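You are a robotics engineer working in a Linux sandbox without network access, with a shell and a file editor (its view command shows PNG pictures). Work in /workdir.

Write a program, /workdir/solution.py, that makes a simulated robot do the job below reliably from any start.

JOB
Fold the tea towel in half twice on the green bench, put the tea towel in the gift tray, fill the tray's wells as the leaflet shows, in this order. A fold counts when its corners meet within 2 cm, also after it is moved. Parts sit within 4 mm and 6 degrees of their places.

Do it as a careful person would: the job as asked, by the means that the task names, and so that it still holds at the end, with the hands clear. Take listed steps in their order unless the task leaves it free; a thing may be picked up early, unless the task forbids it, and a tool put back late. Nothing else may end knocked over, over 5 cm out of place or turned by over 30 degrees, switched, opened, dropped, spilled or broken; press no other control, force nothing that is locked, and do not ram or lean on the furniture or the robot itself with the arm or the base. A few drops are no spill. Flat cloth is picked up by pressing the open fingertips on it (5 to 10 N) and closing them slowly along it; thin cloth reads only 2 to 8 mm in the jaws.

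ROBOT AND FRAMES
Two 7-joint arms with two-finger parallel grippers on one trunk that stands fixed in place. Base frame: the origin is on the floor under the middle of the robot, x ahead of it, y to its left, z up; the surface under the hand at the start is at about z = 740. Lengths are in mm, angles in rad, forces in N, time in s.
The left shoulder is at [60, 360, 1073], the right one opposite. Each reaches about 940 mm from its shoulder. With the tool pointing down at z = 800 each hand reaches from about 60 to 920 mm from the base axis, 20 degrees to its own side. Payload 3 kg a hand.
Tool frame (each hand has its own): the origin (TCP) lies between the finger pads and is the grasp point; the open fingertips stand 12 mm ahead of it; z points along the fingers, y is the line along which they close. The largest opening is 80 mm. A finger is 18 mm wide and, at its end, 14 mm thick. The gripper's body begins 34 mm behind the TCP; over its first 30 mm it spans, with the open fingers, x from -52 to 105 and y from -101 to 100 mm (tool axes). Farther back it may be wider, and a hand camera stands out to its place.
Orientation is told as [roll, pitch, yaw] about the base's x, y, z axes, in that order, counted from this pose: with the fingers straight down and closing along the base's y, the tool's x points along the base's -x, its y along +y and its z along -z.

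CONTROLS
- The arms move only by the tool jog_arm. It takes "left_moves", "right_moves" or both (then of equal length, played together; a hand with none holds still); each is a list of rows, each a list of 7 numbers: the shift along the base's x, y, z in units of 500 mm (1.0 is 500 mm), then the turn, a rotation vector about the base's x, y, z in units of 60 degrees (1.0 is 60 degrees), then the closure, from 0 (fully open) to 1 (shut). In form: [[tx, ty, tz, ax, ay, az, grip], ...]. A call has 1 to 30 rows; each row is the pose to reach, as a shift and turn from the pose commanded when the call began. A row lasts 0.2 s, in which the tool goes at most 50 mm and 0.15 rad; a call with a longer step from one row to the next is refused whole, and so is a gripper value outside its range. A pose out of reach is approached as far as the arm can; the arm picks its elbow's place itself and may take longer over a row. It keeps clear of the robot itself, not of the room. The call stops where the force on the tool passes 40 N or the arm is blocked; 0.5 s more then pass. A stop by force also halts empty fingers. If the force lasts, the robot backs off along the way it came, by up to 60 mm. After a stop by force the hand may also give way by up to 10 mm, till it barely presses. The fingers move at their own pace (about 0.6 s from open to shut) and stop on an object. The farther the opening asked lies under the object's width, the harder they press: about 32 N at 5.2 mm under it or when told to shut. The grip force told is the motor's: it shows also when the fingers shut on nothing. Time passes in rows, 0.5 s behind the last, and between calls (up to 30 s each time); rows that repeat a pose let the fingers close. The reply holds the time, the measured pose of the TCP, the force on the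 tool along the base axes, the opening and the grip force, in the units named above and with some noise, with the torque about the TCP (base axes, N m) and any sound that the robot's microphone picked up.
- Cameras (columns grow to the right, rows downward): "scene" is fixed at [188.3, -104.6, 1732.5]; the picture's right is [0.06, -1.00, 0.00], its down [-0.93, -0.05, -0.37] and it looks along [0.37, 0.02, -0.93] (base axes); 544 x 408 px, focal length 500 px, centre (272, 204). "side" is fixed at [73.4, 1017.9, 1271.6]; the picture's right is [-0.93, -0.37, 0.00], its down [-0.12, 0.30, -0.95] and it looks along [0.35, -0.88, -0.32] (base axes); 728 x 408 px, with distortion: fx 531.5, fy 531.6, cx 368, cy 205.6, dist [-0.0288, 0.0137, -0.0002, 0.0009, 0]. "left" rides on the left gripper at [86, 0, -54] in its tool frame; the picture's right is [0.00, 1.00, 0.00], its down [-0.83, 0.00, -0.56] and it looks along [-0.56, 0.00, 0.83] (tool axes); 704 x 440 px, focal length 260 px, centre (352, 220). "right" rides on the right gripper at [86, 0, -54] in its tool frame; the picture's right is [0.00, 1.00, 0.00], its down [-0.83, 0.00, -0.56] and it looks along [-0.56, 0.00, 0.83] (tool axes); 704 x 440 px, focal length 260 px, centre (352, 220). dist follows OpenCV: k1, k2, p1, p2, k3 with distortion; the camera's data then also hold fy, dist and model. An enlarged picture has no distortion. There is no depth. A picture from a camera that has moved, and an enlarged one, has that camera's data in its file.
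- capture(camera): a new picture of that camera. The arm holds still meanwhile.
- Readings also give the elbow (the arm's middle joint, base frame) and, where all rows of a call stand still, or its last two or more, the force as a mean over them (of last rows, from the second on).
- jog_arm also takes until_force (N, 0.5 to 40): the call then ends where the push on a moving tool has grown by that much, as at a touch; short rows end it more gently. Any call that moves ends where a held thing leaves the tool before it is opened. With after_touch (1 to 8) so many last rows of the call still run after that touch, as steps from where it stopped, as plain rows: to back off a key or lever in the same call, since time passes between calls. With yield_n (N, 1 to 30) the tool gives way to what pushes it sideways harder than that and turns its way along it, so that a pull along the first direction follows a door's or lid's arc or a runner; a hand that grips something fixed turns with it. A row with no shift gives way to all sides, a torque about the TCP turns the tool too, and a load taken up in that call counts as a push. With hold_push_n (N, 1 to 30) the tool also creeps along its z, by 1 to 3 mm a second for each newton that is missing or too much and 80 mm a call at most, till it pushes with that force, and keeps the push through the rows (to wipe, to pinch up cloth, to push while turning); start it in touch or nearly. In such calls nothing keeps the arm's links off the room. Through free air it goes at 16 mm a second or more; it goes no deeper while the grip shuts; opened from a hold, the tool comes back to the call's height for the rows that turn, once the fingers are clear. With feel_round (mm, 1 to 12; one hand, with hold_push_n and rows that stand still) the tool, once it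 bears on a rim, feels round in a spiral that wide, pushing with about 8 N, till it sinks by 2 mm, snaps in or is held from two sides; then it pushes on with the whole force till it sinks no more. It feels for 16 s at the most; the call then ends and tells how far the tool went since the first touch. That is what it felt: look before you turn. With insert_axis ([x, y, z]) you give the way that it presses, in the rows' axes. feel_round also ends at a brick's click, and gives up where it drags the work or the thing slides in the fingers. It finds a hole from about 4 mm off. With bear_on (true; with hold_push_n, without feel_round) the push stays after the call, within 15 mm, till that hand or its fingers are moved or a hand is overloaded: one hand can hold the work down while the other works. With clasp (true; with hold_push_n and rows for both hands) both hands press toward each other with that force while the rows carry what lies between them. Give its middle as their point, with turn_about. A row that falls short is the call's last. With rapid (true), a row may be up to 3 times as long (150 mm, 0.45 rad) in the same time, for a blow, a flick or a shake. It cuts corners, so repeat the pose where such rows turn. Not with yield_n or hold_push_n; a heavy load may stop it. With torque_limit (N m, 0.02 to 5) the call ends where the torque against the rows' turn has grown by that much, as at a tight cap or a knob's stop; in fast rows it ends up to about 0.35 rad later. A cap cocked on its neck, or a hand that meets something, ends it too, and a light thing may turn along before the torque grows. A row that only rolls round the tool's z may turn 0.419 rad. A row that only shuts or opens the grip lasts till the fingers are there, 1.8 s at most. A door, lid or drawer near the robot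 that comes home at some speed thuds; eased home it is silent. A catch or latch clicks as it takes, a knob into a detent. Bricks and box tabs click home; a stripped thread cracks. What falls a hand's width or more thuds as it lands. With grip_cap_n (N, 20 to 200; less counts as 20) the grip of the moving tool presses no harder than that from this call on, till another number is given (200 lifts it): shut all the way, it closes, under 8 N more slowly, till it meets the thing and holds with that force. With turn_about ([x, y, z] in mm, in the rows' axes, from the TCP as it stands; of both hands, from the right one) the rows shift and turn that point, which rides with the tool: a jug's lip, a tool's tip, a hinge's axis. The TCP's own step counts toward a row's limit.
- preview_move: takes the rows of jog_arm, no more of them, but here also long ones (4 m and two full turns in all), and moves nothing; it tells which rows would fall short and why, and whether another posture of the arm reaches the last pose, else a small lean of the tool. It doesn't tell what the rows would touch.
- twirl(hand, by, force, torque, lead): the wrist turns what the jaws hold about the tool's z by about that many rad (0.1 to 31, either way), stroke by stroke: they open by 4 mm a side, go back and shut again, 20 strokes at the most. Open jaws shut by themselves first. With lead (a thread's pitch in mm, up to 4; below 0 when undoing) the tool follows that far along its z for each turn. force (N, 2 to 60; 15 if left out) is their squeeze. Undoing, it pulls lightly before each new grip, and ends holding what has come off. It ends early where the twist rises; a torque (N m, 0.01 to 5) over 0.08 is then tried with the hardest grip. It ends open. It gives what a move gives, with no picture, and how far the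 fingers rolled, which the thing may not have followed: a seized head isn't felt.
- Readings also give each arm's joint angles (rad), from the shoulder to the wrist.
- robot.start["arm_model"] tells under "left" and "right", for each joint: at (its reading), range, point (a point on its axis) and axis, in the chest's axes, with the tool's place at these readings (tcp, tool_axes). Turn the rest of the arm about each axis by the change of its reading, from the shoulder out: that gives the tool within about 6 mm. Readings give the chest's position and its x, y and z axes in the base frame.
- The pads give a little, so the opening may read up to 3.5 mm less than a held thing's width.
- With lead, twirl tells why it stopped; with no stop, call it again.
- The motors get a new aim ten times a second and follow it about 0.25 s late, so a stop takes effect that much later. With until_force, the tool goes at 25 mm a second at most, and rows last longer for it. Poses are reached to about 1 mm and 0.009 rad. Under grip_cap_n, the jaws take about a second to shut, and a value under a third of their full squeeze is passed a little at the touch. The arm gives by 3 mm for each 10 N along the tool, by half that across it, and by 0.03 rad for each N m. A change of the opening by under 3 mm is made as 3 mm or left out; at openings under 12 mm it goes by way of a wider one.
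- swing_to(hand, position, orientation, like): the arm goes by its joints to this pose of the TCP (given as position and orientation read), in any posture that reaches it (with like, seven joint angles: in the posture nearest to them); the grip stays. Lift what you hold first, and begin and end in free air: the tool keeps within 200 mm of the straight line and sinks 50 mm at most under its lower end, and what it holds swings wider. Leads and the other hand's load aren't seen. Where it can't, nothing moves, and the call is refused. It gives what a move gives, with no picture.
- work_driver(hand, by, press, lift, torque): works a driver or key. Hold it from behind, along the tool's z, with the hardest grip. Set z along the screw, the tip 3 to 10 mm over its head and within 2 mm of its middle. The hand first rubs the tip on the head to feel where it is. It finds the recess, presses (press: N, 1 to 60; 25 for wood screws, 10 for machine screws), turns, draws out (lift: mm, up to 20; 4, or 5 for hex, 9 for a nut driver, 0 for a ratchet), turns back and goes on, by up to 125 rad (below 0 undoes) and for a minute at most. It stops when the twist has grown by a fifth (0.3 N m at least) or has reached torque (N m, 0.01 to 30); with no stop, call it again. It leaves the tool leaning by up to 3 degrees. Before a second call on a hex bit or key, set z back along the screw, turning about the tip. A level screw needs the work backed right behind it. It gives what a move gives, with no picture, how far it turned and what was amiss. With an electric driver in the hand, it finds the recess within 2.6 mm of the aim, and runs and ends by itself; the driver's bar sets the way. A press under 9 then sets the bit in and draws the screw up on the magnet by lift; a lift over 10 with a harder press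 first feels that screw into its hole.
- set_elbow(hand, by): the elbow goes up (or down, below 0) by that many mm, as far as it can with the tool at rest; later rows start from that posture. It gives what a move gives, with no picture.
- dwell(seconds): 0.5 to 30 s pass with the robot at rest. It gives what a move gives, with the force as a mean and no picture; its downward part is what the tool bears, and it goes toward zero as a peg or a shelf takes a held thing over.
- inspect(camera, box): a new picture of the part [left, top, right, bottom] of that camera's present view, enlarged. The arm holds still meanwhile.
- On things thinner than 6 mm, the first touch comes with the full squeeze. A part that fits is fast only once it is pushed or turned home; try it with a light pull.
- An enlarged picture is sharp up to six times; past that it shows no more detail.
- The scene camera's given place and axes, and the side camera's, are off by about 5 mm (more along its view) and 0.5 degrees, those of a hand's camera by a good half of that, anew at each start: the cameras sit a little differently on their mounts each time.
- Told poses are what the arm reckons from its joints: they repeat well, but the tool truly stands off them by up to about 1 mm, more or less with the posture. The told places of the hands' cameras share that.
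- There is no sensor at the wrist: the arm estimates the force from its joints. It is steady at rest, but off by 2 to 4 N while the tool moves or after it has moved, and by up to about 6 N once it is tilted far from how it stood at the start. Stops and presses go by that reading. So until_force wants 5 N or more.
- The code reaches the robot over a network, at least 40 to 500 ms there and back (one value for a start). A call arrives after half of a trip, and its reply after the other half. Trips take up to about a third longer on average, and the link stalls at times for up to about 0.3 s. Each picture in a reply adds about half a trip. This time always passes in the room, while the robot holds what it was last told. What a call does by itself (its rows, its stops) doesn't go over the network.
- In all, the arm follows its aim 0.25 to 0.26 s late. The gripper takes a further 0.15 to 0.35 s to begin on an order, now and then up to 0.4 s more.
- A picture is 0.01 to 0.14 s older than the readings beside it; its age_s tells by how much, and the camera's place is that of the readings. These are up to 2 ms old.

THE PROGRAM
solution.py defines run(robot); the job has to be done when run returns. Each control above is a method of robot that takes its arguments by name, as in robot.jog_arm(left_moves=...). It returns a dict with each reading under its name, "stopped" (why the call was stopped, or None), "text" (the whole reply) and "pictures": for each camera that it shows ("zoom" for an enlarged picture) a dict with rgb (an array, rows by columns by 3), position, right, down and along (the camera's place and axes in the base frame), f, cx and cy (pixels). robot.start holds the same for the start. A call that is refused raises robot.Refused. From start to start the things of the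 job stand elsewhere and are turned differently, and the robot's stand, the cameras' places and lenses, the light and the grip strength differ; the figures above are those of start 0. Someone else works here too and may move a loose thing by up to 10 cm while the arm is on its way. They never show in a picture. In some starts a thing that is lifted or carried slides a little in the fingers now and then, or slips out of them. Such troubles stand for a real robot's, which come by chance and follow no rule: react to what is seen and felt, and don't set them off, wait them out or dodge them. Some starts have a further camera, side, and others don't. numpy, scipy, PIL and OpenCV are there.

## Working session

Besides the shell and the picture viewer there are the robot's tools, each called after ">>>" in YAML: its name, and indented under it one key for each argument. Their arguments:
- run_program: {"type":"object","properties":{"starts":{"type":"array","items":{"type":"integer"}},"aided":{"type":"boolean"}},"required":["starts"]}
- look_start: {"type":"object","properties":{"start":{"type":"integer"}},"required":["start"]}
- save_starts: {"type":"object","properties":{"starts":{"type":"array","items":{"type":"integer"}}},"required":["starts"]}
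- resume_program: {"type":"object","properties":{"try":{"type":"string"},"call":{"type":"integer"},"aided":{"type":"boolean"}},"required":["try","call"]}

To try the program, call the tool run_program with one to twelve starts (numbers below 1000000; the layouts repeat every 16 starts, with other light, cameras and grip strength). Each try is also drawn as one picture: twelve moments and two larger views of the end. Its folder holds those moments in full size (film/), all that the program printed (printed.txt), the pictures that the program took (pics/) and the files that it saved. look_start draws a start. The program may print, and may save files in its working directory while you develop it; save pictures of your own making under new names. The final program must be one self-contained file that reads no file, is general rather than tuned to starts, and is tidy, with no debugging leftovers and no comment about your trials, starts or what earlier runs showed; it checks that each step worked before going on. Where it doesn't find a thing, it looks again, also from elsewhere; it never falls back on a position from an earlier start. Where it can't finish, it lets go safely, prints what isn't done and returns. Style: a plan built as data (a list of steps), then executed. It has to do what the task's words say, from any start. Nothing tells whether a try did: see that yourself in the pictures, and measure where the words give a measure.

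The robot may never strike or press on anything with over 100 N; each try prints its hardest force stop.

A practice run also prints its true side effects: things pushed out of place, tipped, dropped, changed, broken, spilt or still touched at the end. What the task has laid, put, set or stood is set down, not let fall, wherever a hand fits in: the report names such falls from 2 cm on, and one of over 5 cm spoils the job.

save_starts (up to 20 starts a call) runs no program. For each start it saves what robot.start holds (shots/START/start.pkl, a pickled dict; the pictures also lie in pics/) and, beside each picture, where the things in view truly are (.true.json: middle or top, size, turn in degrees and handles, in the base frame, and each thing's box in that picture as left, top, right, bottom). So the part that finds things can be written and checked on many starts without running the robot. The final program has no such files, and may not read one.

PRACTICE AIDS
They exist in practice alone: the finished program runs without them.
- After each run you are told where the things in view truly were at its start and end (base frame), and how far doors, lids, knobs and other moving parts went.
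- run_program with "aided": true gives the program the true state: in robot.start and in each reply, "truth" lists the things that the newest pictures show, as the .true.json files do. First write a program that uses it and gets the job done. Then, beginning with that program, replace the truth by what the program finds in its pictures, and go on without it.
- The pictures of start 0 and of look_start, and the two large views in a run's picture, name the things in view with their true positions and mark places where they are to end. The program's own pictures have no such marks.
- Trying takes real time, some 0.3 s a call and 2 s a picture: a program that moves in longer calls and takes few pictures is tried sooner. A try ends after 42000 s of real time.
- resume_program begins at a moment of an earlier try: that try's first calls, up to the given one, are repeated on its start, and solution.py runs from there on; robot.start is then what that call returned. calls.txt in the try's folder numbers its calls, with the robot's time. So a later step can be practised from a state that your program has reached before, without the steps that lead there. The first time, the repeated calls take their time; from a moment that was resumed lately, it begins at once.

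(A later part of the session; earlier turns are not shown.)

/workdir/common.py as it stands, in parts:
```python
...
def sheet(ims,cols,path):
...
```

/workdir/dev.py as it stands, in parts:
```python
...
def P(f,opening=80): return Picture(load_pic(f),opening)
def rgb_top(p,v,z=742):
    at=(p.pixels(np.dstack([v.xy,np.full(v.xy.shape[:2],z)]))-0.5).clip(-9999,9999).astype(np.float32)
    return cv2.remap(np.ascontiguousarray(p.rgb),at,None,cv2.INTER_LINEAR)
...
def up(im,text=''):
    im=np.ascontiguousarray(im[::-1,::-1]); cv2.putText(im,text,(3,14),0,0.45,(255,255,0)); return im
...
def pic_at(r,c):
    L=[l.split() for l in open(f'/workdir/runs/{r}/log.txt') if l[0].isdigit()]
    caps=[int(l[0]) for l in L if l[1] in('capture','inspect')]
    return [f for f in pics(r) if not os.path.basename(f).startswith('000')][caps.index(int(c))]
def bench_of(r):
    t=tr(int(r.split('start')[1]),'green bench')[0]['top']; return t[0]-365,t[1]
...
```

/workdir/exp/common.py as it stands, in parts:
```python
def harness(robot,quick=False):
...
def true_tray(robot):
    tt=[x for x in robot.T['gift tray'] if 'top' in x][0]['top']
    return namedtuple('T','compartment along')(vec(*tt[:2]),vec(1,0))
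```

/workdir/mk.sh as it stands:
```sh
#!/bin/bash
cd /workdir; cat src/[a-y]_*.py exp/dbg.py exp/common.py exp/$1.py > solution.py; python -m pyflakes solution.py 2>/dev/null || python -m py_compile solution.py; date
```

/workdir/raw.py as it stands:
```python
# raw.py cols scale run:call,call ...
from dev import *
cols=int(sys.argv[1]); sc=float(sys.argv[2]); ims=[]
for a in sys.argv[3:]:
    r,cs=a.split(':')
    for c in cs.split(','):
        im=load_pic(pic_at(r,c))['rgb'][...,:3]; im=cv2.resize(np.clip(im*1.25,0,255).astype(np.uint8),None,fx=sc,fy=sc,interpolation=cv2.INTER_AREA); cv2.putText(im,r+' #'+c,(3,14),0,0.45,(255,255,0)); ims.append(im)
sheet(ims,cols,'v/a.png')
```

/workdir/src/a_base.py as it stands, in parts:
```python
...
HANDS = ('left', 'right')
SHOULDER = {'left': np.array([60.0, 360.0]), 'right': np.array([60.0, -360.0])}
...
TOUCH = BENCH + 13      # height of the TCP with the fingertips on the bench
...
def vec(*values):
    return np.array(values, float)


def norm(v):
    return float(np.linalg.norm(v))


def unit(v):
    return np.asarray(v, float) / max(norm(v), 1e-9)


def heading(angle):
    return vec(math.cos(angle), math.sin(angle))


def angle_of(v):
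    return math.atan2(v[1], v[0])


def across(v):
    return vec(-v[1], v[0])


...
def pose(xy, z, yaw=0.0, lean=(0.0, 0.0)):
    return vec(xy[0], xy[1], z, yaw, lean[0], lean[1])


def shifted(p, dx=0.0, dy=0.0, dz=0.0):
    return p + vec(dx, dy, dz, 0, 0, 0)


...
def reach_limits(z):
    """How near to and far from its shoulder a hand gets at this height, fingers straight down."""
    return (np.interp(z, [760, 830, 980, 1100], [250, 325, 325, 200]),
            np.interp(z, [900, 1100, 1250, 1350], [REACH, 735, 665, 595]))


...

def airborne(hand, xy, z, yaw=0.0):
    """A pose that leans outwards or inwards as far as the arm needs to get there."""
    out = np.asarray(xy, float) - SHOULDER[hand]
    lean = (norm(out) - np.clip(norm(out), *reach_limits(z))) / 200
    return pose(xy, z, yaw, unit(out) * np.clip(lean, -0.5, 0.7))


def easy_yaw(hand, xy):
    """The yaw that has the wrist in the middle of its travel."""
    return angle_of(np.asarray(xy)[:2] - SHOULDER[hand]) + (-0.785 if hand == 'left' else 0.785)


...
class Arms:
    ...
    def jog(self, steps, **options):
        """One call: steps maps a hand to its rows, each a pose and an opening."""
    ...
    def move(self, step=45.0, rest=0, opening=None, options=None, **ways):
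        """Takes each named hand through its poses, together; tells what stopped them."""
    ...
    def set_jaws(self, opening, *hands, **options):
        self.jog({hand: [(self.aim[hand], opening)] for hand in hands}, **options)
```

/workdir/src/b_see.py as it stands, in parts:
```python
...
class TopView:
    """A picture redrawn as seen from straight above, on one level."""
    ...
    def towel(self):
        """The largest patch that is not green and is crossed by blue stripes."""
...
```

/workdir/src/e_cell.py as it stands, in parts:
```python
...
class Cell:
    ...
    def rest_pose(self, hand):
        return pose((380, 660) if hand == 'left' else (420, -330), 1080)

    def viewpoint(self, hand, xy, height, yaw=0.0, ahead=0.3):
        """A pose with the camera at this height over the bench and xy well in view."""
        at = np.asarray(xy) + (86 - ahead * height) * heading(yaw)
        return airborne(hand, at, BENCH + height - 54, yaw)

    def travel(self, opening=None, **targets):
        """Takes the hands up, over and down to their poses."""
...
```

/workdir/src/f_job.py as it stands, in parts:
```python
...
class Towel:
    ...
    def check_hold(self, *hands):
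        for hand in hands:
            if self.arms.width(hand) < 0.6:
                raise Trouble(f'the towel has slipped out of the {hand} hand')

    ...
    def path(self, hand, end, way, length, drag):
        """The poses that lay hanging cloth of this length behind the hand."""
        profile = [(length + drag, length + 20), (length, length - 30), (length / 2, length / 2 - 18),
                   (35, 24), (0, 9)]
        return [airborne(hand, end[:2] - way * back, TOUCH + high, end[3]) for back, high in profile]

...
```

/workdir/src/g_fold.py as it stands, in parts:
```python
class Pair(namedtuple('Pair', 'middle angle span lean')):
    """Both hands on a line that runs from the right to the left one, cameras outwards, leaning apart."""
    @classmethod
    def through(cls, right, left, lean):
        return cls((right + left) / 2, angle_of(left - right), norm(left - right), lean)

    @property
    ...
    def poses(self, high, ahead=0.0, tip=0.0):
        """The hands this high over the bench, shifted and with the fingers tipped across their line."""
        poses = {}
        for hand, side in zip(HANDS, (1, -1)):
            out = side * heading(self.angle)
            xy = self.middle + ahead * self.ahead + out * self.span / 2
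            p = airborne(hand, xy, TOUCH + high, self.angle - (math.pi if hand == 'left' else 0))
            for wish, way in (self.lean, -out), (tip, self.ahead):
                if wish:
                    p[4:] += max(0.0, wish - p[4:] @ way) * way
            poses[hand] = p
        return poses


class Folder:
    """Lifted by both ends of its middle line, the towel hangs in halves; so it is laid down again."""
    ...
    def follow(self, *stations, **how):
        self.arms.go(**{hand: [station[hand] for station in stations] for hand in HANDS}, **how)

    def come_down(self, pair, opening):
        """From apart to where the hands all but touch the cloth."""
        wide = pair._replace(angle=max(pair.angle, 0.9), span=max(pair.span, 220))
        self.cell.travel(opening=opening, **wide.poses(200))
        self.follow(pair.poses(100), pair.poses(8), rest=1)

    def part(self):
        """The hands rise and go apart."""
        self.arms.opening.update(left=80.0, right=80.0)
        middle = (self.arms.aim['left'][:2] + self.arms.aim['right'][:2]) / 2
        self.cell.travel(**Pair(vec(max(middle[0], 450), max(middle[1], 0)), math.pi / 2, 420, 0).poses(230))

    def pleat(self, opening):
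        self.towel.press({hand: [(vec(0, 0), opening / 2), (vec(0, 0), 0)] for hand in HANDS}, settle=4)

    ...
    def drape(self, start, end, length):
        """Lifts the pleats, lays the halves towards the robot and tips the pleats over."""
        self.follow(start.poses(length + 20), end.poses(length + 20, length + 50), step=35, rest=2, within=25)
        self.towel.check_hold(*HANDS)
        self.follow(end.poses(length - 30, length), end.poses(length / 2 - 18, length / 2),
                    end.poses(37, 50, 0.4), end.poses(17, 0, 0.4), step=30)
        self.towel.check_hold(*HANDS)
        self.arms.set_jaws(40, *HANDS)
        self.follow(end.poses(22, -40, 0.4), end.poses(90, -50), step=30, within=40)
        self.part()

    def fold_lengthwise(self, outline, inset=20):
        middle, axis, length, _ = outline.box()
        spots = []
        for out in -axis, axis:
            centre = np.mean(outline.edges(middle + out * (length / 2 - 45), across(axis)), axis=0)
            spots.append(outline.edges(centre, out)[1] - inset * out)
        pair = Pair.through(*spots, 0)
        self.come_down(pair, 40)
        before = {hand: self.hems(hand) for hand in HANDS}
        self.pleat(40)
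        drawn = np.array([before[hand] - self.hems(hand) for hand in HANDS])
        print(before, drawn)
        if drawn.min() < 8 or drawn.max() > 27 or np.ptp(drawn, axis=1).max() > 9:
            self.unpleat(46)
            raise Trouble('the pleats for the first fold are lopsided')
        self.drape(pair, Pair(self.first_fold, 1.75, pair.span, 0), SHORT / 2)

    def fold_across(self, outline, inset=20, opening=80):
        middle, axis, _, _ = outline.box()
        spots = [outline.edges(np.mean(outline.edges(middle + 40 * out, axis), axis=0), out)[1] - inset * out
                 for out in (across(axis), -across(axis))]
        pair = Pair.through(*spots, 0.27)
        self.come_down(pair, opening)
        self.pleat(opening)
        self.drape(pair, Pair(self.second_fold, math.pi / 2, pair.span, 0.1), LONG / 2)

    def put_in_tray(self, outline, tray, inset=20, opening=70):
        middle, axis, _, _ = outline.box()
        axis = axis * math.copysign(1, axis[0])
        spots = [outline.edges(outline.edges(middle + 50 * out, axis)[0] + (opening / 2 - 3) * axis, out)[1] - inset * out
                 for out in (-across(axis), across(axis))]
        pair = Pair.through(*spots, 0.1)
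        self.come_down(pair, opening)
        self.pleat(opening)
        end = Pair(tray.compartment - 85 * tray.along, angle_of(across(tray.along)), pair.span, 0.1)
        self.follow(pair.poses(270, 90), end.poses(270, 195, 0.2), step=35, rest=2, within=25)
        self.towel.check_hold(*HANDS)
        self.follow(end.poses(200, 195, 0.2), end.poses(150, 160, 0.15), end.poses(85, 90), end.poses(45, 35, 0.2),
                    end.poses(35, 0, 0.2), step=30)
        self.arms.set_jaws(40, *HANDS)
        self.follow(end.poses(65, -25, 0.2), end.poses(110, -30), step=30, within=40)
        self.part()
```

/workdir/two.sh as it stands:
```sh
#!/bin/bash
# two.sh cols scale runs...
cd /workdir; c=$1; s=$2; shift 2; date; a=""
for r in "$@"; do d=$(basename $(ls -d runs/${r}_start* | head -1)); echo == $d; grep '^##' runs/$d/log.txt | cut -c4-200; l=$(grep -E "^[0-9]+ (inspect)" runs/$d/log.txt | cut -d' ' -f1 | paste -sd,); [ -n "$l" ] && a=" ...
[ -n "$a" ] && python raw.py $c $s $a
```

View /workdir/v/a.png

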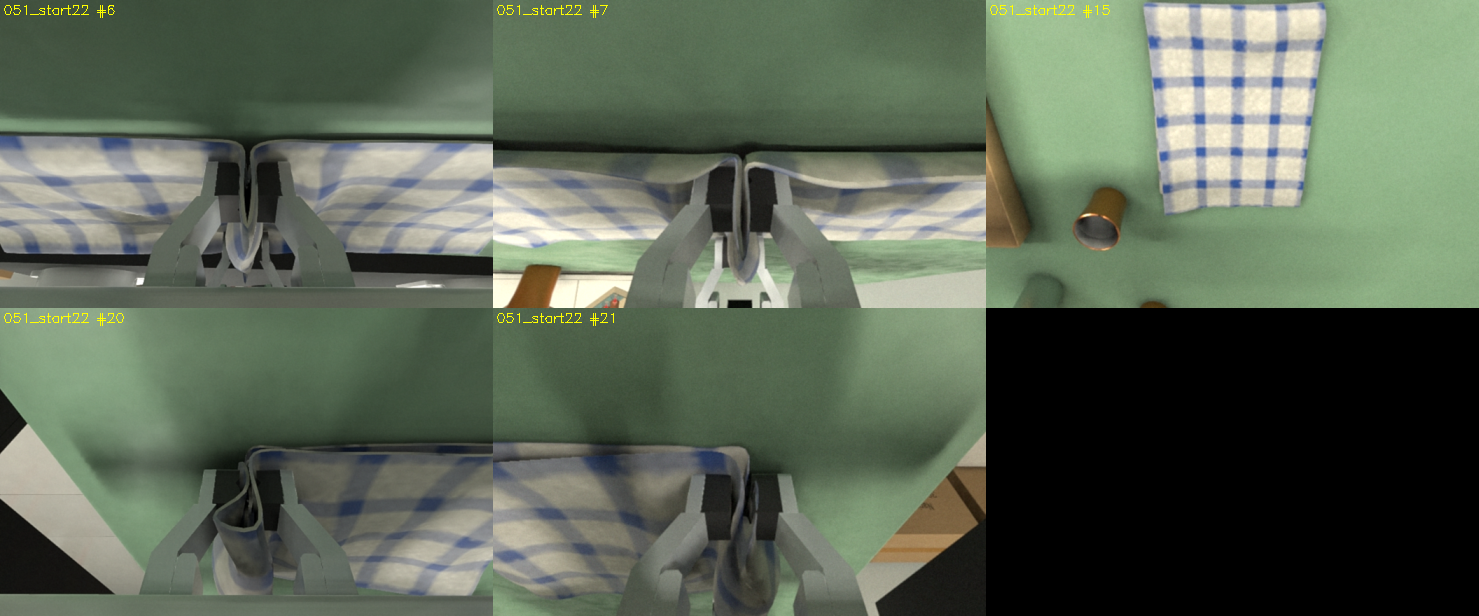

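View /workdir/runs/051_start22/film.png

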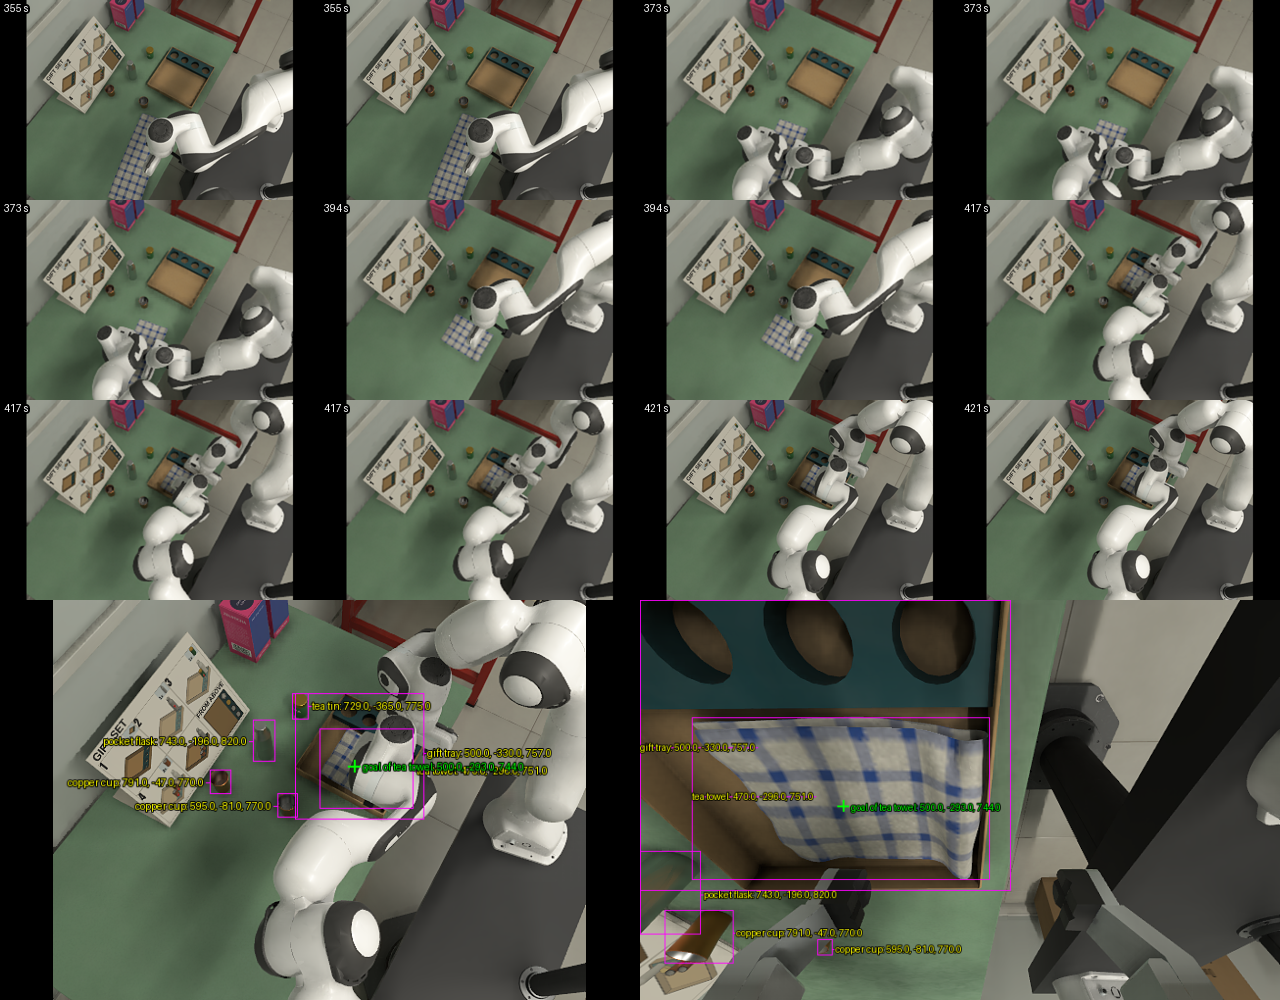

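```bash
cd /workdir; cat > exp/h4.py <<'E'
def run(robot):
    robot,cell,t,A,note,look,flat=harness(robot,True); H='right'; c=robot.cor[:,:2].mean(0)
    for yaw,q in ((-1.57+0.0,c+vec(0,20)),(math.pi,c+vec(25,-10)),(math.pi,c+vec(25,-140))):
        if yaw<0: H='left'; cell.travel(right=cell.rest_pose('right'))
        else: H='right'; cell.travel(left=cell.rest_pose('left'))
        cell.travel(opening=80,**{H:pose(q,TOUCH+22,yaw,heading(yaw)*0.3)}); robot.inspect(camera=H,box=[202,160,502,340]); A.move(**{H:shifted(A.aim[H],dz=150)})
E
./mk.sh h4
```

```text
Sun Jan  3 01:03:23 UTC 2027
```

>>> resume_program:
  try: "051_start22"
  call: 168
  aided: true

```text
start 22: the program ran to its end; ended at 423 s after 13 calls; force stops 0; side effects: none; picture: runs/052_start22/film.png
truly, at the start (base frame, mm): tea towel middle [489.0, 156.0, 758.0], its own corners [[401.0, 120.0, 741.0], [460.0, 44.0, 741.0], [519.0, 269.0, 741.0], [532.0, 320.0, 741.0]], 28% lying open; green bench top [695.0, -50.0, 740.0], turned 90.0 degrees; gift tray top [500.0, -293.0, 744.0], turned 90.0 degrees; copper cup middle [791.0, -47.0, 770.0], turned 67.0 degrees; copper cup middle [595.0, -81.0, 770.0], turned 21.0 degrees; tea tin middle [729.0, -365.0, 775.0], turned -179.0 degrees; pocket flask middle [743.0, -196.0, 820.0], turned 31.0 degrees; gift tray middle [500.0, -330.0, 757.0], turned -90.0 degrees
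truly, at the end (base frame, mm): tea towel middle [484.0, 69.0, 744.0], its own corners [[597.0, 144.0, 743.0], [598.0, 148.0, 745.0], [579.0, 146.0, 741.0], [595.0, 136.0, 741.0]], 26% lying open; green bench top [695.0, -50.0, 740.0], turned 90.0 degrees; gift tray top [500.0, -293.0, 744.0], turned 90.0 degrees; copper cup middle [791.0, -47.0, 770.0], turned 67.0 degrees; copper cup middle [595.0, -81.0, 770.0], turned 21.0 degrees; tea tin middle [729.0, -365.0, 775.0], turned -179.0 degrees; pocket flask middle [743.0, -196.0, 820.0], turned 31.0 degrees; gift leaflet middle [949.0, -79.0, 873.0], turned -87.0 degrees; gift tray middle [500.0, -330.0, 757.0], turned -90.0 degrees
```

```bash
cd /workdir; ./two.sh 3 0.7 052; grep -E "REACH|stopped" runs/052*/log.txt | cut -c1-330
```

```text
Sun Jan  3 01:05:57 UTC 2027
== 052_start22
```

View /workdir/v/a.png

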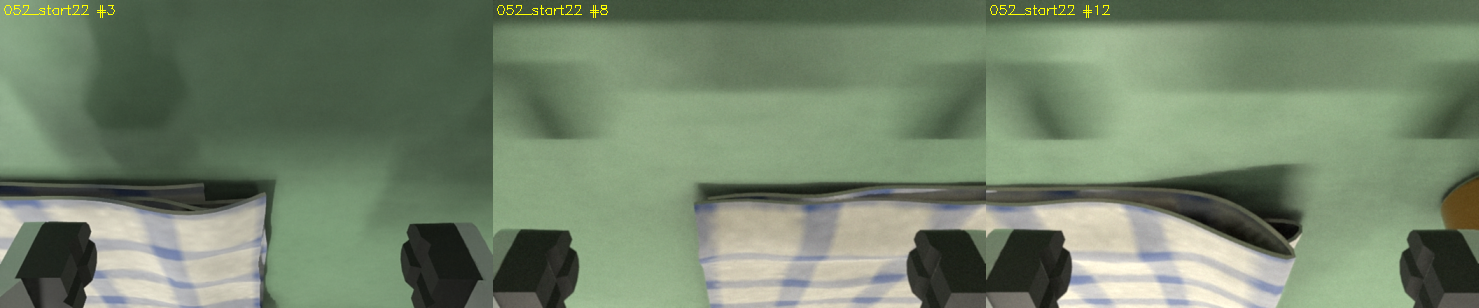

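```bash
cd /workdir; python - <<'E'
s=open('src/a_base.py').read()
old=s[s.index("def airborne"):s.index("def easy_yaw")]
new='''def airborne(hand, xy, z, yaw=0.0, lean=(0.0, 0.0)):
    """A pose that leans further outwards or inwards as far as the arm needs to get there."""
    out = np.asarray(xy, float) - SHOULDER[hand]
    wrist = norm(out) - 200 * unit(out) @ lean
    more = (wrist - np.clip(wrist, *reach_limits(z))) / 200
    return pose(xy, z, yaw, lean + unit(out) * np.clip(more, -0.5, 0.7))


'''
open('src/a_base.py','w').write(s.replace(old,new))
s=open('src/g_fold.py').read()
old=s[s.index("            xy = self.middle + ahead"):s.index("        return poses")]
s=s.replace(old,'''            poses[hand] = airborne(hand, self.middle + ahead * self.ahead + out * self.span / 2, TOUCH + high,
                                   self.angle - (math.pi if hand == 'left' else 0),
                                   tip * self.ahead - self.lean * out)
''')
s=s.replace('''    def through(cls, right, left, lean):
        return cls((right + left) / 2, angle_of(left - right), norm(left - right), lean)
''','''    def through(cls, right, left, lean, ahead=0.0):
        line = left - right
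        return cls((right + left) / 2 - ahead * across(unit(line)), angle_of(line), norm(line), lean)
''')
old=s[s.index("    def part(self)"):s.index("    def pleat(self")]
s=s.replace(old,'''    def part(self, pair, ahead):
        """The hands open, rise and go apart."""
        self.arms.opening.update(left=80.0, right=80.0)
        self.follow(pair._replace(span=max(pair.span, 330), lean=0).poses(250, ahead), within=40)

''')
s=s.replace('''step=30, within=40)
        self.part()

    def fold_l''','''step=30, within=40)
        self.part(end, 0)

    def fold_l''')
s=s.replace("pair = Pair.through(*spots, 0)\n","pair = Pair.through(*spots, 0, 2.5)\n").replace("pair = Pair.through(*spots, 0.27)","pair = Pair.through(*spots, 0.27, 4.5)")
i=s.index("        end = Pair(tray.compartment")
s=s[:i]+'''        self.lay_in_tray(pair, tray)

    def lay_in_tray(self, pair, tray):
        end = Pair(tray.compartment, angle_of(across(tray.along)), pair.span, 0.1)
        self.follow(pair.poses(260, 90), end.poses(260, 118, 0.2), step=35, rest=2, within=35)
        self.towel.check_hold(*HANDS)
        self.follow(end.poses(185, 118, 0.2), end.poses(150, 98, 0.15), end.poses(85, 34), end.poses(45, -18, 0.2),
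                    end.poses(35, -50, 0.2), step=30)
        self.arms.set_jaws(40, *HANDS)
        self.follow(end.poses(65, -75, 0.2), end.poses(110, -80), step=30, within=40)
        self.part(end, 0)
'''
open('src/g_fold.py','w').write(s)
E
cat > exp/h5.py <<'E'
import re
def run(robot):
    robot,cell,t,A,note,look,flat=harness(robot); F=Folder(t); jog=A.jog; t.check_hold=lambda *a:None
    def j(s,**k):
        r=jog(s,**k); x=A.reading['text']
        if 'out of reach' in x: print(re.findall(r'(left|right) hand out of reach[^(]*?(row [\d, ]+) \(row \d+: ([^;]*); short by (\d+)',x),[A.aim[h].round(2).tolist() for h in HANDS])
        if r: print(r[:120])
        return r
    A.jog=j
    global TOUCH
    T=true_tray(robot); cell.travel(left=cell.rest_pose('left'),right=cell.viewpoint('right',F.first_fold+vec(80,0),420,ahead=0.5))
    try:
        TOUCH+=70
        p=Pair(F.first_fold+vec(78,14),0.18,124,0.27); F.come_down(p,80); print('drape')
        e=Pair(F.second_fold,math.pi/2,124,0.1); F.drape(p,e,225); TOUCH-=70; print('tray')
        F.lay_in_tray(e,T); print('ok',[A.reading[h+'_joint angles'] for h in HANDS])
    except Trouble as e: print(e)
E
./mk.sh h5
```

```text
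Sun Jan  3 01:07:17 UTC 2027
```

>>> run_program:
  starts: [9,4,11,14]
  aided: true

```text
start 9: the program ran to its end; ended at 41 s after 16 calls; force stops 0; side effects: none; picture: runs/053_start9/film.png
truly, at the start (base frame, mm): tea towel middle [618.0, 42.0, 757.0], its own corners [[529.0, 1.0, 741.0], [578.0, -72.0, 741.0], [660.0, 151.0, 741.0], [642.0, 190.0, 741.0]], 26% lying open; green bench top [795.0, -100.0, 740.0], turned 90.0 degrees; gift tray top [600.0, -343.0, 744.0], turned 90.0 degrees; copper cup middle [803.0, -202.0, 770.0], turned -45.0 degrees; copper cup middle [733.0, -113.0, 770.0], turned -43.0 degrees; tea tin middle [883.0, -505.0, 775.0], turned 59.0 degrees; pocket flask middle [805.0, -439.0, 820.0], turned 115.0 degrees; gift tray middle [600.0, -380.0, 757.0], turned -90.0 degrees
truly, at the end (base frame, mm): tea towel middle [618.0, 42.0, 757.0], its own corners [[529.0, 1.0, 741.0], [578.0, -72.0, 741.0], [660.0, 151.0, 741.0], [642.0, 190.0, 741.0]], 26% lying open; green bench top [795.0, -100.0, 740.0], turned 90.0 degrees; gift tray top [600.0, -343.0, 744.0], turned 90.0 degrees; copper cup middle [803.0, -202.0, 770.0], turned -45.0 degrees; copper cup middle [733.0, -113.0, 770.0], turned -43.0 degrees; tea tin middle [883.0, -505.0, 775.0], turned 59.0 degrees; pocket flask middle [805.0, -439.0, 820.0], turned 115.0 degrees; gift tray middle [600.0, -380.0, 757.0], turned -90.0 degrees

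start 4: the program ran to its end; ended at 41 s after 13 calls; force stops 0; side effects: none; picture: runs/053_start4/film.png
truly, at the start (base frame, mm): tea towel middle [423.0, 206.0, 757.0], its own corners [[384.0, 123.0, 741.0], [470.0, 92.0, 741.0], [375.0, 312.0, 741.0], [327.0, 231.0, 748.0]], 29% lying open; green bench top [595.0, 50.0, 740.0], turned 90.0 degrees; gift tray top [400.0, -193.0, 744.0], turned 90.0 degrees; copper cup middle [655.0, -164.0, 770.0], turned 138.0 degrees; copper cup middle [638.0, 12.0, 770.0], turned -98.0 degrees; tea tin middle [488.0, -7.0, 775.0], turned 15.0 degrees; pocket flask middle [666.0, -290.0, 820.0], turned -115.0 degrees; gift tray middle [400.0, -230.0, 757.0], turned -90.0 degrees; large mug box middle [890.0, -390.0, 840.0], turned -88.0 degrees; gift leaflet middle [842.0, -62.0, 873.0], turned -93.0 degrees; large mug box middle [890.0, -500.0, 840.0], turned -91.0 degrees
truly, at the end (base frame, mm): tea towel middle [423.0, 206.0, 757.0], its own corners [[384.0, 123.0, 741.0], [470.0, 92.0, 741.0], [375.0, 312.0, 741.0], [327.0, 231.0, 748.0]], 29% lying open; green bench top [595.0, 50.0, 740.0], turned 90.0 degrees; gift tray top [400.0, -193.0, 744.0], turned 90.0 degrees; copper cup middle [655.0, -164.0, 770.0], turned 138.0 degrees; copper cup middle [638.0, 12.0, 770.0], turned -98.0 degrees; tea tin middle [488.0, -7.0, 775.0], turned 15.0 degrees; pocket flask middle [666.0, -290.0, 820.0], turned -115.0 degrees; gift tray middle [400.0, -230.0, 757.0], turned -90.0 degrees

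start 11: the program ran to its end; ended at 42 s after 16 calls; force stops 0; side effects: none; picture: runs/053_start11/film.png
truly, at the start (base frame, mm): tea towel middle [606.0, 225.0, 758.0], its own corners [[545.0, 158.0, 741.0], [632.0, 135.0, 741.0], [597.0, 332.0, 741.0], [502.0, 306.0, 742.0]], 28% lying open; green bench top [795.0, -50.0, 740.0], turned 90.0 degrees; gift tray top [600.0, -293.0, 744.0], turned 90.0 degrees; copper cup middle [757.0, -24.0, 770.0], turned 55.0 degrees; copper cup middle [896.0, -395.0, 770.0], turned 104.0 degrees; tea tin middle [797.0, -207.0, 775.0], turned 108.0 degrees; pocket flask middle [798.0, -325.0, 820.0], turned 95.0 degrees; gift tray middle [600.0, -330.0, 757.0], turned -90.0 degrees; gift leaflet middle [957.0, -23.0, 873.0], turned -89.0 degrees
truly, at the end (base frame, mm): tea towel middle [606.0, 225.0, 758.0], its own corners [[545.0, 158.0, 741.0], [632.0, 135.0, 741.0], [597.0, 332.0, 741.0], [502.0, 306.0, 742.0]], 28% lying open; green bench top [795.0, -50.0, 740.0], turned 90.0 degrees; gift tray top [600.0, -293.0, 744.0], turned 90.0 degrees; copper cup middle [757.0, -24.0, 770.0], turned 55.0 degrees; copper cup middle [896.0, -395.0, 770.0], turned 104.0 degrees; tea tin middle [797.0, -207.0, 775.0], turned 108.0 degrees; pocket flask middle [798.0, -325.0, 820.0], turned 95.0 degrees; gift tray middle [600.0, -330.0, 757.0], turned -90.0 degrees; gift leaflet middle [957.0, -23.0, 873.0], turned -89.0 degrees

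start 14: the program ran to its end; ended at 44 s after 16 calls; force stops 0; side effects: none; picture: runs/053_start14/film.png
truly, at the start (base frame, mm): tea towel middle [537.0, 359.0, 759.0], its own corners [[463.0, 283.0, 741.0], [571.0, 268.0, 741.0], [516.0, 459.0, 744.0], [419.0, 412.0, 741.0]], 31% lying open; green bench top [745.0, 100.0, 740.0], turned 90.0 degrees; gift tray top [550.0, -143.0, 744.0], turned 90.0 degrees; copper cup middle [615.0, 73.0, 770.0], turned -106.0 degrees; copper cup middle [794.0, 39.0, 770.0], turned -26.0 degrees; tea tin middle [756.0, -54.0, 775.0], turned 26.0 degrees; pocket flask middle [774.0, -317.0, 820.0], turned 109.0 degrees; gift tray middle [550.0, -180.0, 757.0], turned -90.0 degrees
truly, at the end (base frame, mm): tea towel middle [537.0, 359.0, 759.0], its own corners [[463.0, 283.0, 741.0], [571.0, 268.0, 741.0], [516.0, 459.0, 744.0], [419.0, 412.0, 741.0]], 31% lying open; green bench top [745.0, 100.0, 740.0], turned 90.0 degrees; gift tray top [550.0, -143.0, 744.0], turned 90.0 degrees; copper cup middle [615.0, 73.0, 770.0], turned -106.0 degrees; copper cup middle [794.0, 39.0, 770.0], turned -26.0 degrees; tea tin middle [756.0, -54.0, 775.0], turned 26.0 degrees; pocket flask middle [774.0, -317.0, 820.0], turned 109.0 degrees; gift tray middle [550.0, -180.0, 757.0], turned -90.0 degrees
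```

```bash
cd /workdir; for d in runs/053*; do echo $d; grep '^##' $d/log.txt | cut -c1-330; done
```

```text
runs/053_start11
## #6 drape
## #11 tray
## #16 ok [[0.23, 0.763, 0.74, 1.311, -0.513, 1.255, -0.585], [-0.695, 0.091, 0.522, 2.157, -0.058, 0.906, -1.712]]
runs/053_start14
## #6 drape
## #11 tray
## #16 ok [[-0.552, 0.628, 1.323, 1.943, -0.681, 1.124, -0.517], [-0.663, -0.106, 0.761, 2.347, 0.094, 0.873, -1.534]]
runs/053_start4
## #6 drape
## #11 tray
## #13 [('left', 'row 13', 'the arm would meet the other arm', '9')] [[374.8, -130.8, 796.2, -1.57, 0.2, -0.1], [365.7, -255.0, 793.2, 1.57, 0.16, 0.09]]
## #13 the left hand stayed 26 mm short: None
runs/053_start9
## #6 drape
## #11 tray
## #16 ok [[0.356, 0.841, 0.691, 1.166, -0.525, 1.239, -0.565], [-1.208, 0.195, 0.969, 2.105, -0.195, 0.941, -1.705]]
```

```bash
cd /workdir; cat dev.py; cat raw.py; ls runs | tr '\n' ' '; ls runs/049_start22/pics | head -8; python - <<'E'
import json,glob
for f in sorted(glob.glob('/workdir/runs/052_start22/pics/*zoom*.json'))[:1]+sorted(glob.glob('/workdir/runs/049_start22/pics/*right.json'))[:1]: print(f,json.load(open(f)))
E
grep -h "look #" runs/026*/log.txt | cut -c7-120 | head -70
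```

```text
import glob,re,os,sys,json
from common import load_pic, sheet, truth
import numpy as np, cv2
for f in sorted(glob.glob('/workdir/src/[a-y]_*.py')): exec(compile(open(f).read(),f,'exec'))
def pics(run,name=''):
    return [f for f in sorted(glob.glob(f'/workdir/runs/{run}/pics/*.png')) if name in os.path.basename(f)]
def P(f,opening=80): return Picture(load_pic(f),opening)
def rgb_top(p,v,z=742):
    at=(p.pixels(np.dstack([v.xy,np.full(v.xy.shape[:2],z)]))-0.5).clip(-9999,9999).astype(np.float32)
    return cv2.remap(np.ascontiguousarray(p.rgb),at,None,cv2.INTER_LINEAR)
def outline(im,m,c=(255,0,0)):
    im=np.ascontiguousarray(im); cs,_=cv2.findContours(m.astype(np.uint8),cv2.RETR_LIST,cv2.CHAIN_APPROX_NONE); cv2.drawContours(im,cs,-1,c,1); return im
def mark(im,v,xy,c=(255,255,0),r=3):
    i=(np.asarray(xy)[:2]-v.low)/v.step; cv2.circle(im,(int(round(i[1])),int(round(i[0]))),int(r),c,1)
def up(im,text=''):
    im=np.ascontiguousarray(im[::-1,::-1]); cv2.putText(im,text,(3,14),0,0.45,(255,255,0)); return im
def tr(s,name): return [t for t in truth(s%16) if t['name']==name]
def pic_at(r,c):
    L=[l.split() for l in open(f'/workdir/runs/{r}/log.txt') if l[0].isdigit()]
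    caps=[int(l[0]) for l in L if l[1] in('capture','inspect')]
    return [f for f in pics(r) if not os.path.basename(f).startswith('000')][caps.index(int(c))]
def bench_of(r):
    t=tr(int(r.split('start')[1]),'green bench')[0]['top']; return t[0]-365,t[1]
def dpics(s,run='028'):
    return [f for f in sorted(glob.glob(f'/workdir/data/{run}_start{s}/pics/*.png')) if not os.path.basename(f).startswith('000')]
DS=[1,2,3,5,7,8,10,11,12,14]
# raw.py cols scale run:call,call ...
from dev import *
cols=int(sys.argv[1]); sc=float(sys.argv[2]); ims=[]
for a in sys.argv[3:]:
    r,cs=a.split(':')
    for c in cs.split(','):
        im=load_pic(pic_at(r,c))['rgb'][...,:3]; im=cv2.resize(np.clip(im*1.25,0,255).astype(np.uint8),None,fx=sc,fy=sc,interpolation=cv2.INTER_AREA); cv2.putText(im,r+' #'+c,(3,14),0,0.45,(255,255,0)); ims.append(im)
sheet(ims,cols,'v/a.png')
002_start0 003_start0 004_start0 004_start6 005_start0 006_start0 007_start0 008_start0 009_start0 010_start0 011_start0 012_start0 013_start0 014_start0 015_start0 016_start0 018_start12 019_start1 019_start10 019_start11 019_start12 019_start14 019_start15 019_start2 019_start3 019_start4 019_start5 019_start7 019_start9 020_start0 020_start12 020_start13 020_start4 020_start6 021_start0 021_start12 021_start13 021_start16 021_start20 021_start22 021_start28 021_start29 021_start4 021_start6 021_start7 021_start9 022_start0 023_start0 023_start12 023_start13 023_start16 023_start22 023_start4 023_start6 023_start9 024_start0 024_start12 024_start13 024_start16 024_start22 024_start4 024_start6 024_start9 025_start0 025_start12 025_start13 025_start16 025_start22 025_start4 025_start6 025_start9 026_start0 026_start12 026_start13 026_start16 026_start22 026_start4 026_start6 026_start9 027_start22 028_start1 028_start10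 028_start11 028_start12 028_start14 028_start2 028_start3 028_start5 028_start7 028_start8 029_start12 029_start3 029_start7 030_start22 031_start22 032_start22 033_start22 034_start22 035_start22 036_start22 037_start22 038_start22 039_start22 040_start22 041_start22 042_start22 043_start22 044_start22 045_start22 046_start22 047_start22 048_start22 049_start22 050_start22 051_start22 052_start22 053_start11 053_start14 053_start4 053_start9 158_right.json
158_right.png
162_left.json
162_left.png
163_right.json
163_right.png
165_left.json
165_left.png
/workdir/runs/052_start22/pics/212_zoom.json {'position': [593.4, 261.9, 801.5], 'right': [1.0, -0.0017, 0.0046], 'down': [-0.0047, -0.6281, 0.7781], 'along': [0.0016, -0.7782, -0.6281], 'f': 611.4, 'cx': 352.0, 'cy': 149.6, 'age_s': 0.054}
/workdir/runs/049_start22/pics/158_right.json {'position': [340.1, 189.6, 1160.8], 'right': [0.0023, 1.0, -0.0015], 'down': [0.8273, -0.001, 0.5619], 'along': [0.5619, -0.0025, -0.8273], 'f': 260.5, 'cx': 352.0, 'cy': 220.0, 'age_s': 0.042}
look #62 box 438 304 area 82 open 0.78 near 40 far 34 R 81 L 47 skew -12 z[0 0 0 0]
look #74 box 460 322 area 95 open 0.89 near 7 far 22 R 54 L -0 skew 56 z[0 0 0 5]
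look #87 box 463 329 area 100 open 0.96 near 4 far 11 R 18 L -2 skew 26 z[0 0 0 8]
look #99 box 458 326 area 100 open 0.96 near 1 far 2 R 17 L -1 skew 15 z[0 0 0 8]
look #40 box 434 299 area 78 open 0.78 near 73 far 22 R 110 L 99 skew 47 z[ 0  0  0 15]
look #79 box 461 255 area 70 open 0.67 near 2 far 46 R 120 L 124 skew 53 z[0 0 8 0]
look #136 box 550 231 area 42 open 0.41 near 195 far 16 R 37 L 45 skew -319 z[ 0 15 19  1]
look #63 box 435 317 area 86 open 0.84 near 45 far 9 R 47 L 82 skew 70 z[ 0  3  0 11]
look #77 box 449 323 area 93 open 0.91 near 53 far 18 R 42 L 40 skew 111 z[0 0 0 4]
look #89 box 454 323 area 96 open 0.94 near 28 far 16 R 38 L 25 skew 77 z[0 0 0 4]
look #103 box 457 323 area 98 open 0.96 near 34 far 21 R 17 L 39 skew 97 z[0 0 0 4]
look #39 box 450 328 area 93 open 0.92 near -1 far 22 R 3 L 17 skew -4 z[ 8  0  0 16]
look #50 box 445 310 area 93 open 0.92 near 12 far 2 R 10 L 8 skew -13 z[14  0  0  7]
look #89 box 456 300 area 85 open 0.82 near 1 far 17 R 78 L 65 skew 31 z[10  0  0  0]
look #101 box 455 318 area 98 open 0.97 near -1 far 2 R 2 L 1 skew 10 z[7 0 0 0]
look #118 box 458 183 area 36 open 0.35 near 381 far 103 R 261 L 66 skew 223 z[ 0  0  0 14]
look #157 box 462 286 area 77 open 0.76 near 6 far 16 R 72 L 90 skew 35 z[ 0  0  0 10]
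look #63 box 459 292 area 79 open 0.76 near 1 far 10 R 125 L 53 skew -17 z[0 0 8 0]
look #74 box 452 295 area 82 open 0.79 near 52 far 3 R 122 L 48 skew -48 z[14  1  6  0]
look #116 box 466 297 area 88 open 0.83 near -7 far 20 R 51 L 70 skew 27 z[0 0 5 0]
look #129 box 460 327 area 101 open 0.98 near -1 far 19 R 23 L -3 skew 41 z[6 0 0 0]
look #141 box 460 326 area 98 open 0.94 near -3 far 28 R 23 L 6 skew 40 z[5 0 0 9]
look #175 box 569 206 area 41 open 0.39 near 173 far 12 R 38 L 103 skew -374 z[ 3 15 18  0]
look #65 box 453 283 area 79 open 0.76 near 14 far 12 R 126 L 59 skew -21 z[0 0 0 0]
look #77 box 454 330 area 92 open 0.88 near 55 far 21 R 73 L -3 skew -16 z[9 0 0 0]
look #87 box 454 309 area 89 open 0.85 near 50 far 14 R 64 L 13 skew -22 z[10  0  0 10]
look #127 box 443 316 area 86 open 0.76 near 22 far 15 R 169 L 18 skew -35 z[0 1 0 0]
look #139 box 454 316 area 83 open 0.79 near 18 far 2 R 141 L 5 skew -33 z[0 0 0 0]
```

```bash
cd /workdir; for d in runs/026*; do echo $d; grep -h "^##" $d/log.txt | grep -E "hem|look|TROUBLE" | cut -c4-100; done; cat > tq2.py <<'E'
from dev import *
ims=[]
for d in sorted(glob.glob(f'runs/{sys.argv[1]}*')):
    r=os.path.basename(d); X0,by=bench_of(r)
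    for l in open(d+'/log.txt'):
        if 'look #' in l:
            c=int(re.search(r'#(\d+) box',l).group(1)); p=P(pic_at(r,c)); v=TopView(p,(X0-20,-100),(X0+440,700),step=1.5); m=v.towel(); y=v.xy[m][:,1].mean()
            v=TopView(p,(X0,y-270),(X0+420,y+270),step=2.0)
            ims.append(up(np.clip(rgb_top(p,v)*1.2,0,255).astype(np.uint8),f'{r[9:]} #{c}')[:210,:270])
sheet(ims,7,'v/a.png')
E
python tq2.py 026
```

```text
runs/026_start0
   look #62 box 438 304 area 82 open 0.78 near 40 far 34 R 81 L 47 skew -12 z[0 0 0 0]
#70 hem v1 way -1 378 l c3 [ 28 287] w2.1 r c0 [ 35 227] w2.2 open 0.82
   look #74 box 460 322 area 95 open 0.89 near 7 far 22 R 54 L -0 skew 56 z[0 0 0 5]
#83 hem v1 way 1 394 l c2 [ 34 283] w2.7 r c1 [ 32 258] w2.9 open 0.89
   look #87 box 463 329 area 100 open 0.96 near 4 far 11 R 18 L -2 skew 26 z[0 0 0 8]
#95 hem v1 way -1 399 l c3 [ 31 284] w2.7 r c0 [ 34 280] w2.5 open 0.91
   look #99 box 458 326 area 100 open 0.96 near 1 far 2 R 17 L -1 skew 15 z[0 0 0 8]
runs/026_start12
#32 TROUBLE the left hand stayed 128 mm short: None 0 l c1 [146 242] w80.1 r c0 [ 91 210] w79.5 o
runs/026_start13
   look #40 box 434 299 area 78 open 0.78 near 73 far 22 R 110 L 99 skew 47 z[ 0  0  0 15]
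   look #79 box 461 255 area 70 open 0.67 near 2 far 46 R 120 L 124 skew 53 z[0 0 8 0]
   look #136 box 550 231 area 42 open 0.41 near 195 far 16 R 37 L 45 skew -319 z[ 0 15 19  1]
runs/026_start16
   look #63 box 435 317 area 86 open 0.84 near 45 far 9 R 47 L 82 skew 70 z[ 0  3  0 11]
#72 hem v0 way -1 321 l c3 [ 21 290] w2.3 r c0 [ 42 252] w2.3 open 0.84
   look #77 box 449 323 area 93 open 0.91 near 53 far 18 R 42 L 40 skew 111 z[0 0 0 4]
#85 hem v0 way 1 342 l c2 [ 32 258] w2.3 r c1 [ 40 262] w2.3 open 0.88
   look #89 box 454 323 area 96 open 0.94 near 28 far 16 R 38 L 25 skew 77 z[0 0 0 4]
#98 hem v0 way -1 306 l c3 [ 32 312] w2.7 r c0 [ 41 285] w3.0 open 0.89
   look #103 box 457 323 area 98 open 0.96 near 34 far 21 R 17 L 39 skew 97 z[0 0 0 4]
runs/026_start22
   look #39 box 450 328 area 93 open 0.92 near -1 far 22 R 3 L 17 skew -4 z[ 8  0  0 16]
#45 TROUBLE the towel is not between the fingers 0 l c3 [ 42 270] w0.0 r c0 [ 29 285] w3.1 open 0
   look #50 box 445 310 area 93 open 0.92 near 12 far 2 R 10 L 8 skew -13 z[14  0  0  7]
   look #89 box 456 300 area 85 open 0.82 near 1 far 17 R 78 L 65 skew 31 z[10  0  0  0]
#97 hem v1 way -1 395 l c3 [ 29 287] w1.7 r c0 [ 31 285] w2.2 open 0.93
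   look #101 box 455 318 area 98 open 0.97 near -1 far 2 R 2 L 1 skew 10 z[7 0 0 0]
#107 TROUBLE the left hand stayed 404 mm short: stopped in row 3 (right hand): the held thing lef
   look #118 box 458 183 area 36 open 0.35 near 381 far 103 R 261 L 66 skew 223 z[ 0  0  0 14]
   look #157 box 462 286 area 77 open 0.76 near 6 far 16 R 72 L 90 skew 35 z[ 0  0  0 10]
runs/026_start4
   look #63 box 459 292 area 79 open 0.76 near 1 far 10 R 125 L 53 skew -17 z[0 0 8 0]
#69 TROUBLE the towel is not between the fingers 0 l c3 [ 38 244] w20.3 r c0 [ 17 204] w21.3 open
   look #74 box 452 295 area 82 open 0.79 near 52 far 3 R 122 L 48 skew -48 z[14  1  6  0]
   look #116 box 466 297 area 88 open 0.83 near -7 far 20 R 51 L 70 skew 27 z[0 0 5 0]
#125 hem v1 way -1 404 l c3 [ 32 286] w2.1 r c0 [ 22 273] w2.6 open 0.9
   look #129 box 460 327 area 101 open 0.98 near -1 far 19 R 23 L -3 skew 41 z[6 0 0 0]
#135 TROUBLE the towel is not between the fingers 0 l c2 [ 36 282] w2.6 r c1 [ 38 292] w0.0 open 
   look #141 box 460 326 area 98 open 0.94 near -3 far 28 R 23 L 6 skew 40 z[5 0 0 9]
   look #175 box 569 206 area 41 open 0.39 near 173 far 12 R 38 L 103 skew -374 z[ 3 15 18  0]
runs/026_start6
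#82 TROUBLE the towel has slipped out of the left hand 0 l c1 [403 465] w0.0 r c1 [ 29 297] w3.4 
runs/026_start9
   look #65 box 453 283 area 79 open 0.76 near 14 far 12 R 126 L 59 skew -21 z[0 0 0 0]
#73 hem v1 way -1 407 l c3 [ 33 288] w2.5 r c0 [ 27 215] w2.9 open 0.82
   look #77 box 454 330 area 92 open 0.88 near 55 far 21 R 73 L -3 skew -16 z[9 0 0 0]
#82 TROUBLE the towel is not between the fingers 0 l c2 [ 38 281] w2.9 r c1 [ 30 236] w1.3 open 0
   look #87 box 454 309 area 89 open 0.85 near 50 far 14 R 64 L 13 skew -22 z[10  0  0 10]
   look #127 box 443 316 area 86 open 0.76 near 22 far 15 R 169 L 18 skew -35 z[0 1 0 0]
#135 hem v1 way -1 386 l c3 [ 35 286] w1.9 r c0 [ 58 217] w3.4 open 0.75
   look #139 box 454 316 area 83 open 0.79 near 18 far 2 R 141 L 5 skew -33 z[0 0 0 0]Traceback (most recent call last):
  File "/workdir/tq2.py", line 7, in <module>
    c=int(re.search(r'#(\d+) box',l).group(1)); p=P(pic_at(r,c)); v=TopView(p,(X0-20,-100),(X0+440,700),step=1.5); m=v.towel(); y=v.xy[m][:,1].mean()
                                                    ~~~~~~^^^^^
  File "/workdir/dev.py", line 21, in pic_at
    return [f for f in pics(r) if not os.path.basename(f).startswith('000')][caps.index(int(c))]
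           ~~~~~~~~~~~~~~~~~~~~~~~~~~~~~~~~~~~~~~~~~~~~~~~~~~~~~~~~~~~~~~~~~^^^^^^^^^^^^^^^^^^^^
IndexError: list index out of range
```

View /workdir/v/a.png

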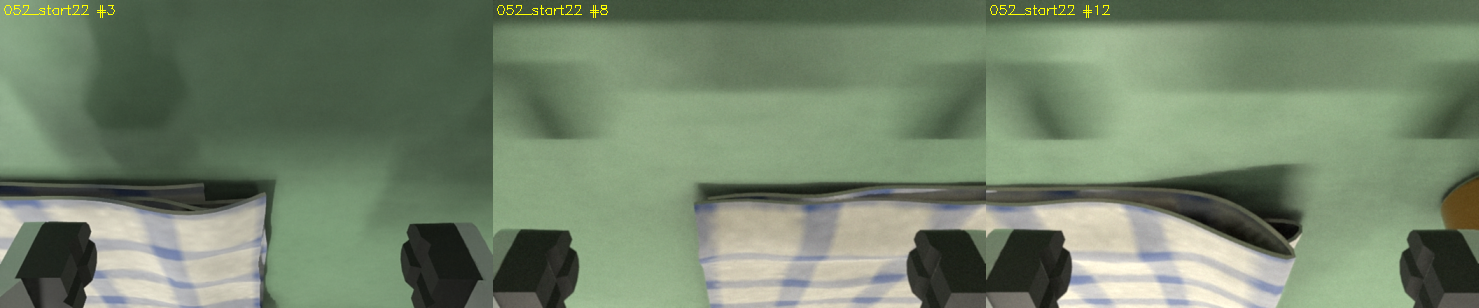

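```bash
cd /workdir; for d in runs/026*; do echo -n "$(ls $d/pics | grep -c png)/$(grep -cE '^[0-9]+ capture' $d/log.txt) "; done; ls runs/026_start22/pics | grep png | tr '\n' ' '; sed -i 's/^            c=int(re.search(r.#(\\d+) box.,l).group(1)); p=P(pic_at(r,c));/            c=int(re.search(r"#(\\d+) box",l).group(1))\n            try: p=P(pic_at(r,c))\n            except IndexError: continue\n           /' tq2.py; python tq2.py 026
```

```text
0/22 0/8 0/26 0/22 0/32 0/35 0/16 0/29 ls: cannot access 'runs/026_start0/pics': No such file or directory
ls: cannot access 'runs/026_start12/pics': No such file or directory
ls: cannot access 'runs/026_start13/pics': No such file or directory
ls: cannot access 'runs/026_start16/pics': No such file or directory
ls: cannot access 'runs/026_start22/pics': No such file or directory
ls: cannot access 'runs/026_start4/pics': No such file or directory
ls: cannot access 'runs/026_start6/pics': No such file or directory
ls: cannot access 'runs/026_start9/pics': No such file or directory
ls: cannot access 'runs/026_start22/pics': No such file or directory
Traceback (most recent call last):
  File "/workdir/tq2.py", line 13, in <module>
    sheet(ims,7,'v/a.png')
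    ~~~~~^^^^^^^^^^^^^^^^^
  File "/workdir/common.py", line 32, in sheet
    h=max(i.shape[0] for i in ims); w=max(i.shape[1] for i in ims)
ValueError: max() iterable argument is empty
```

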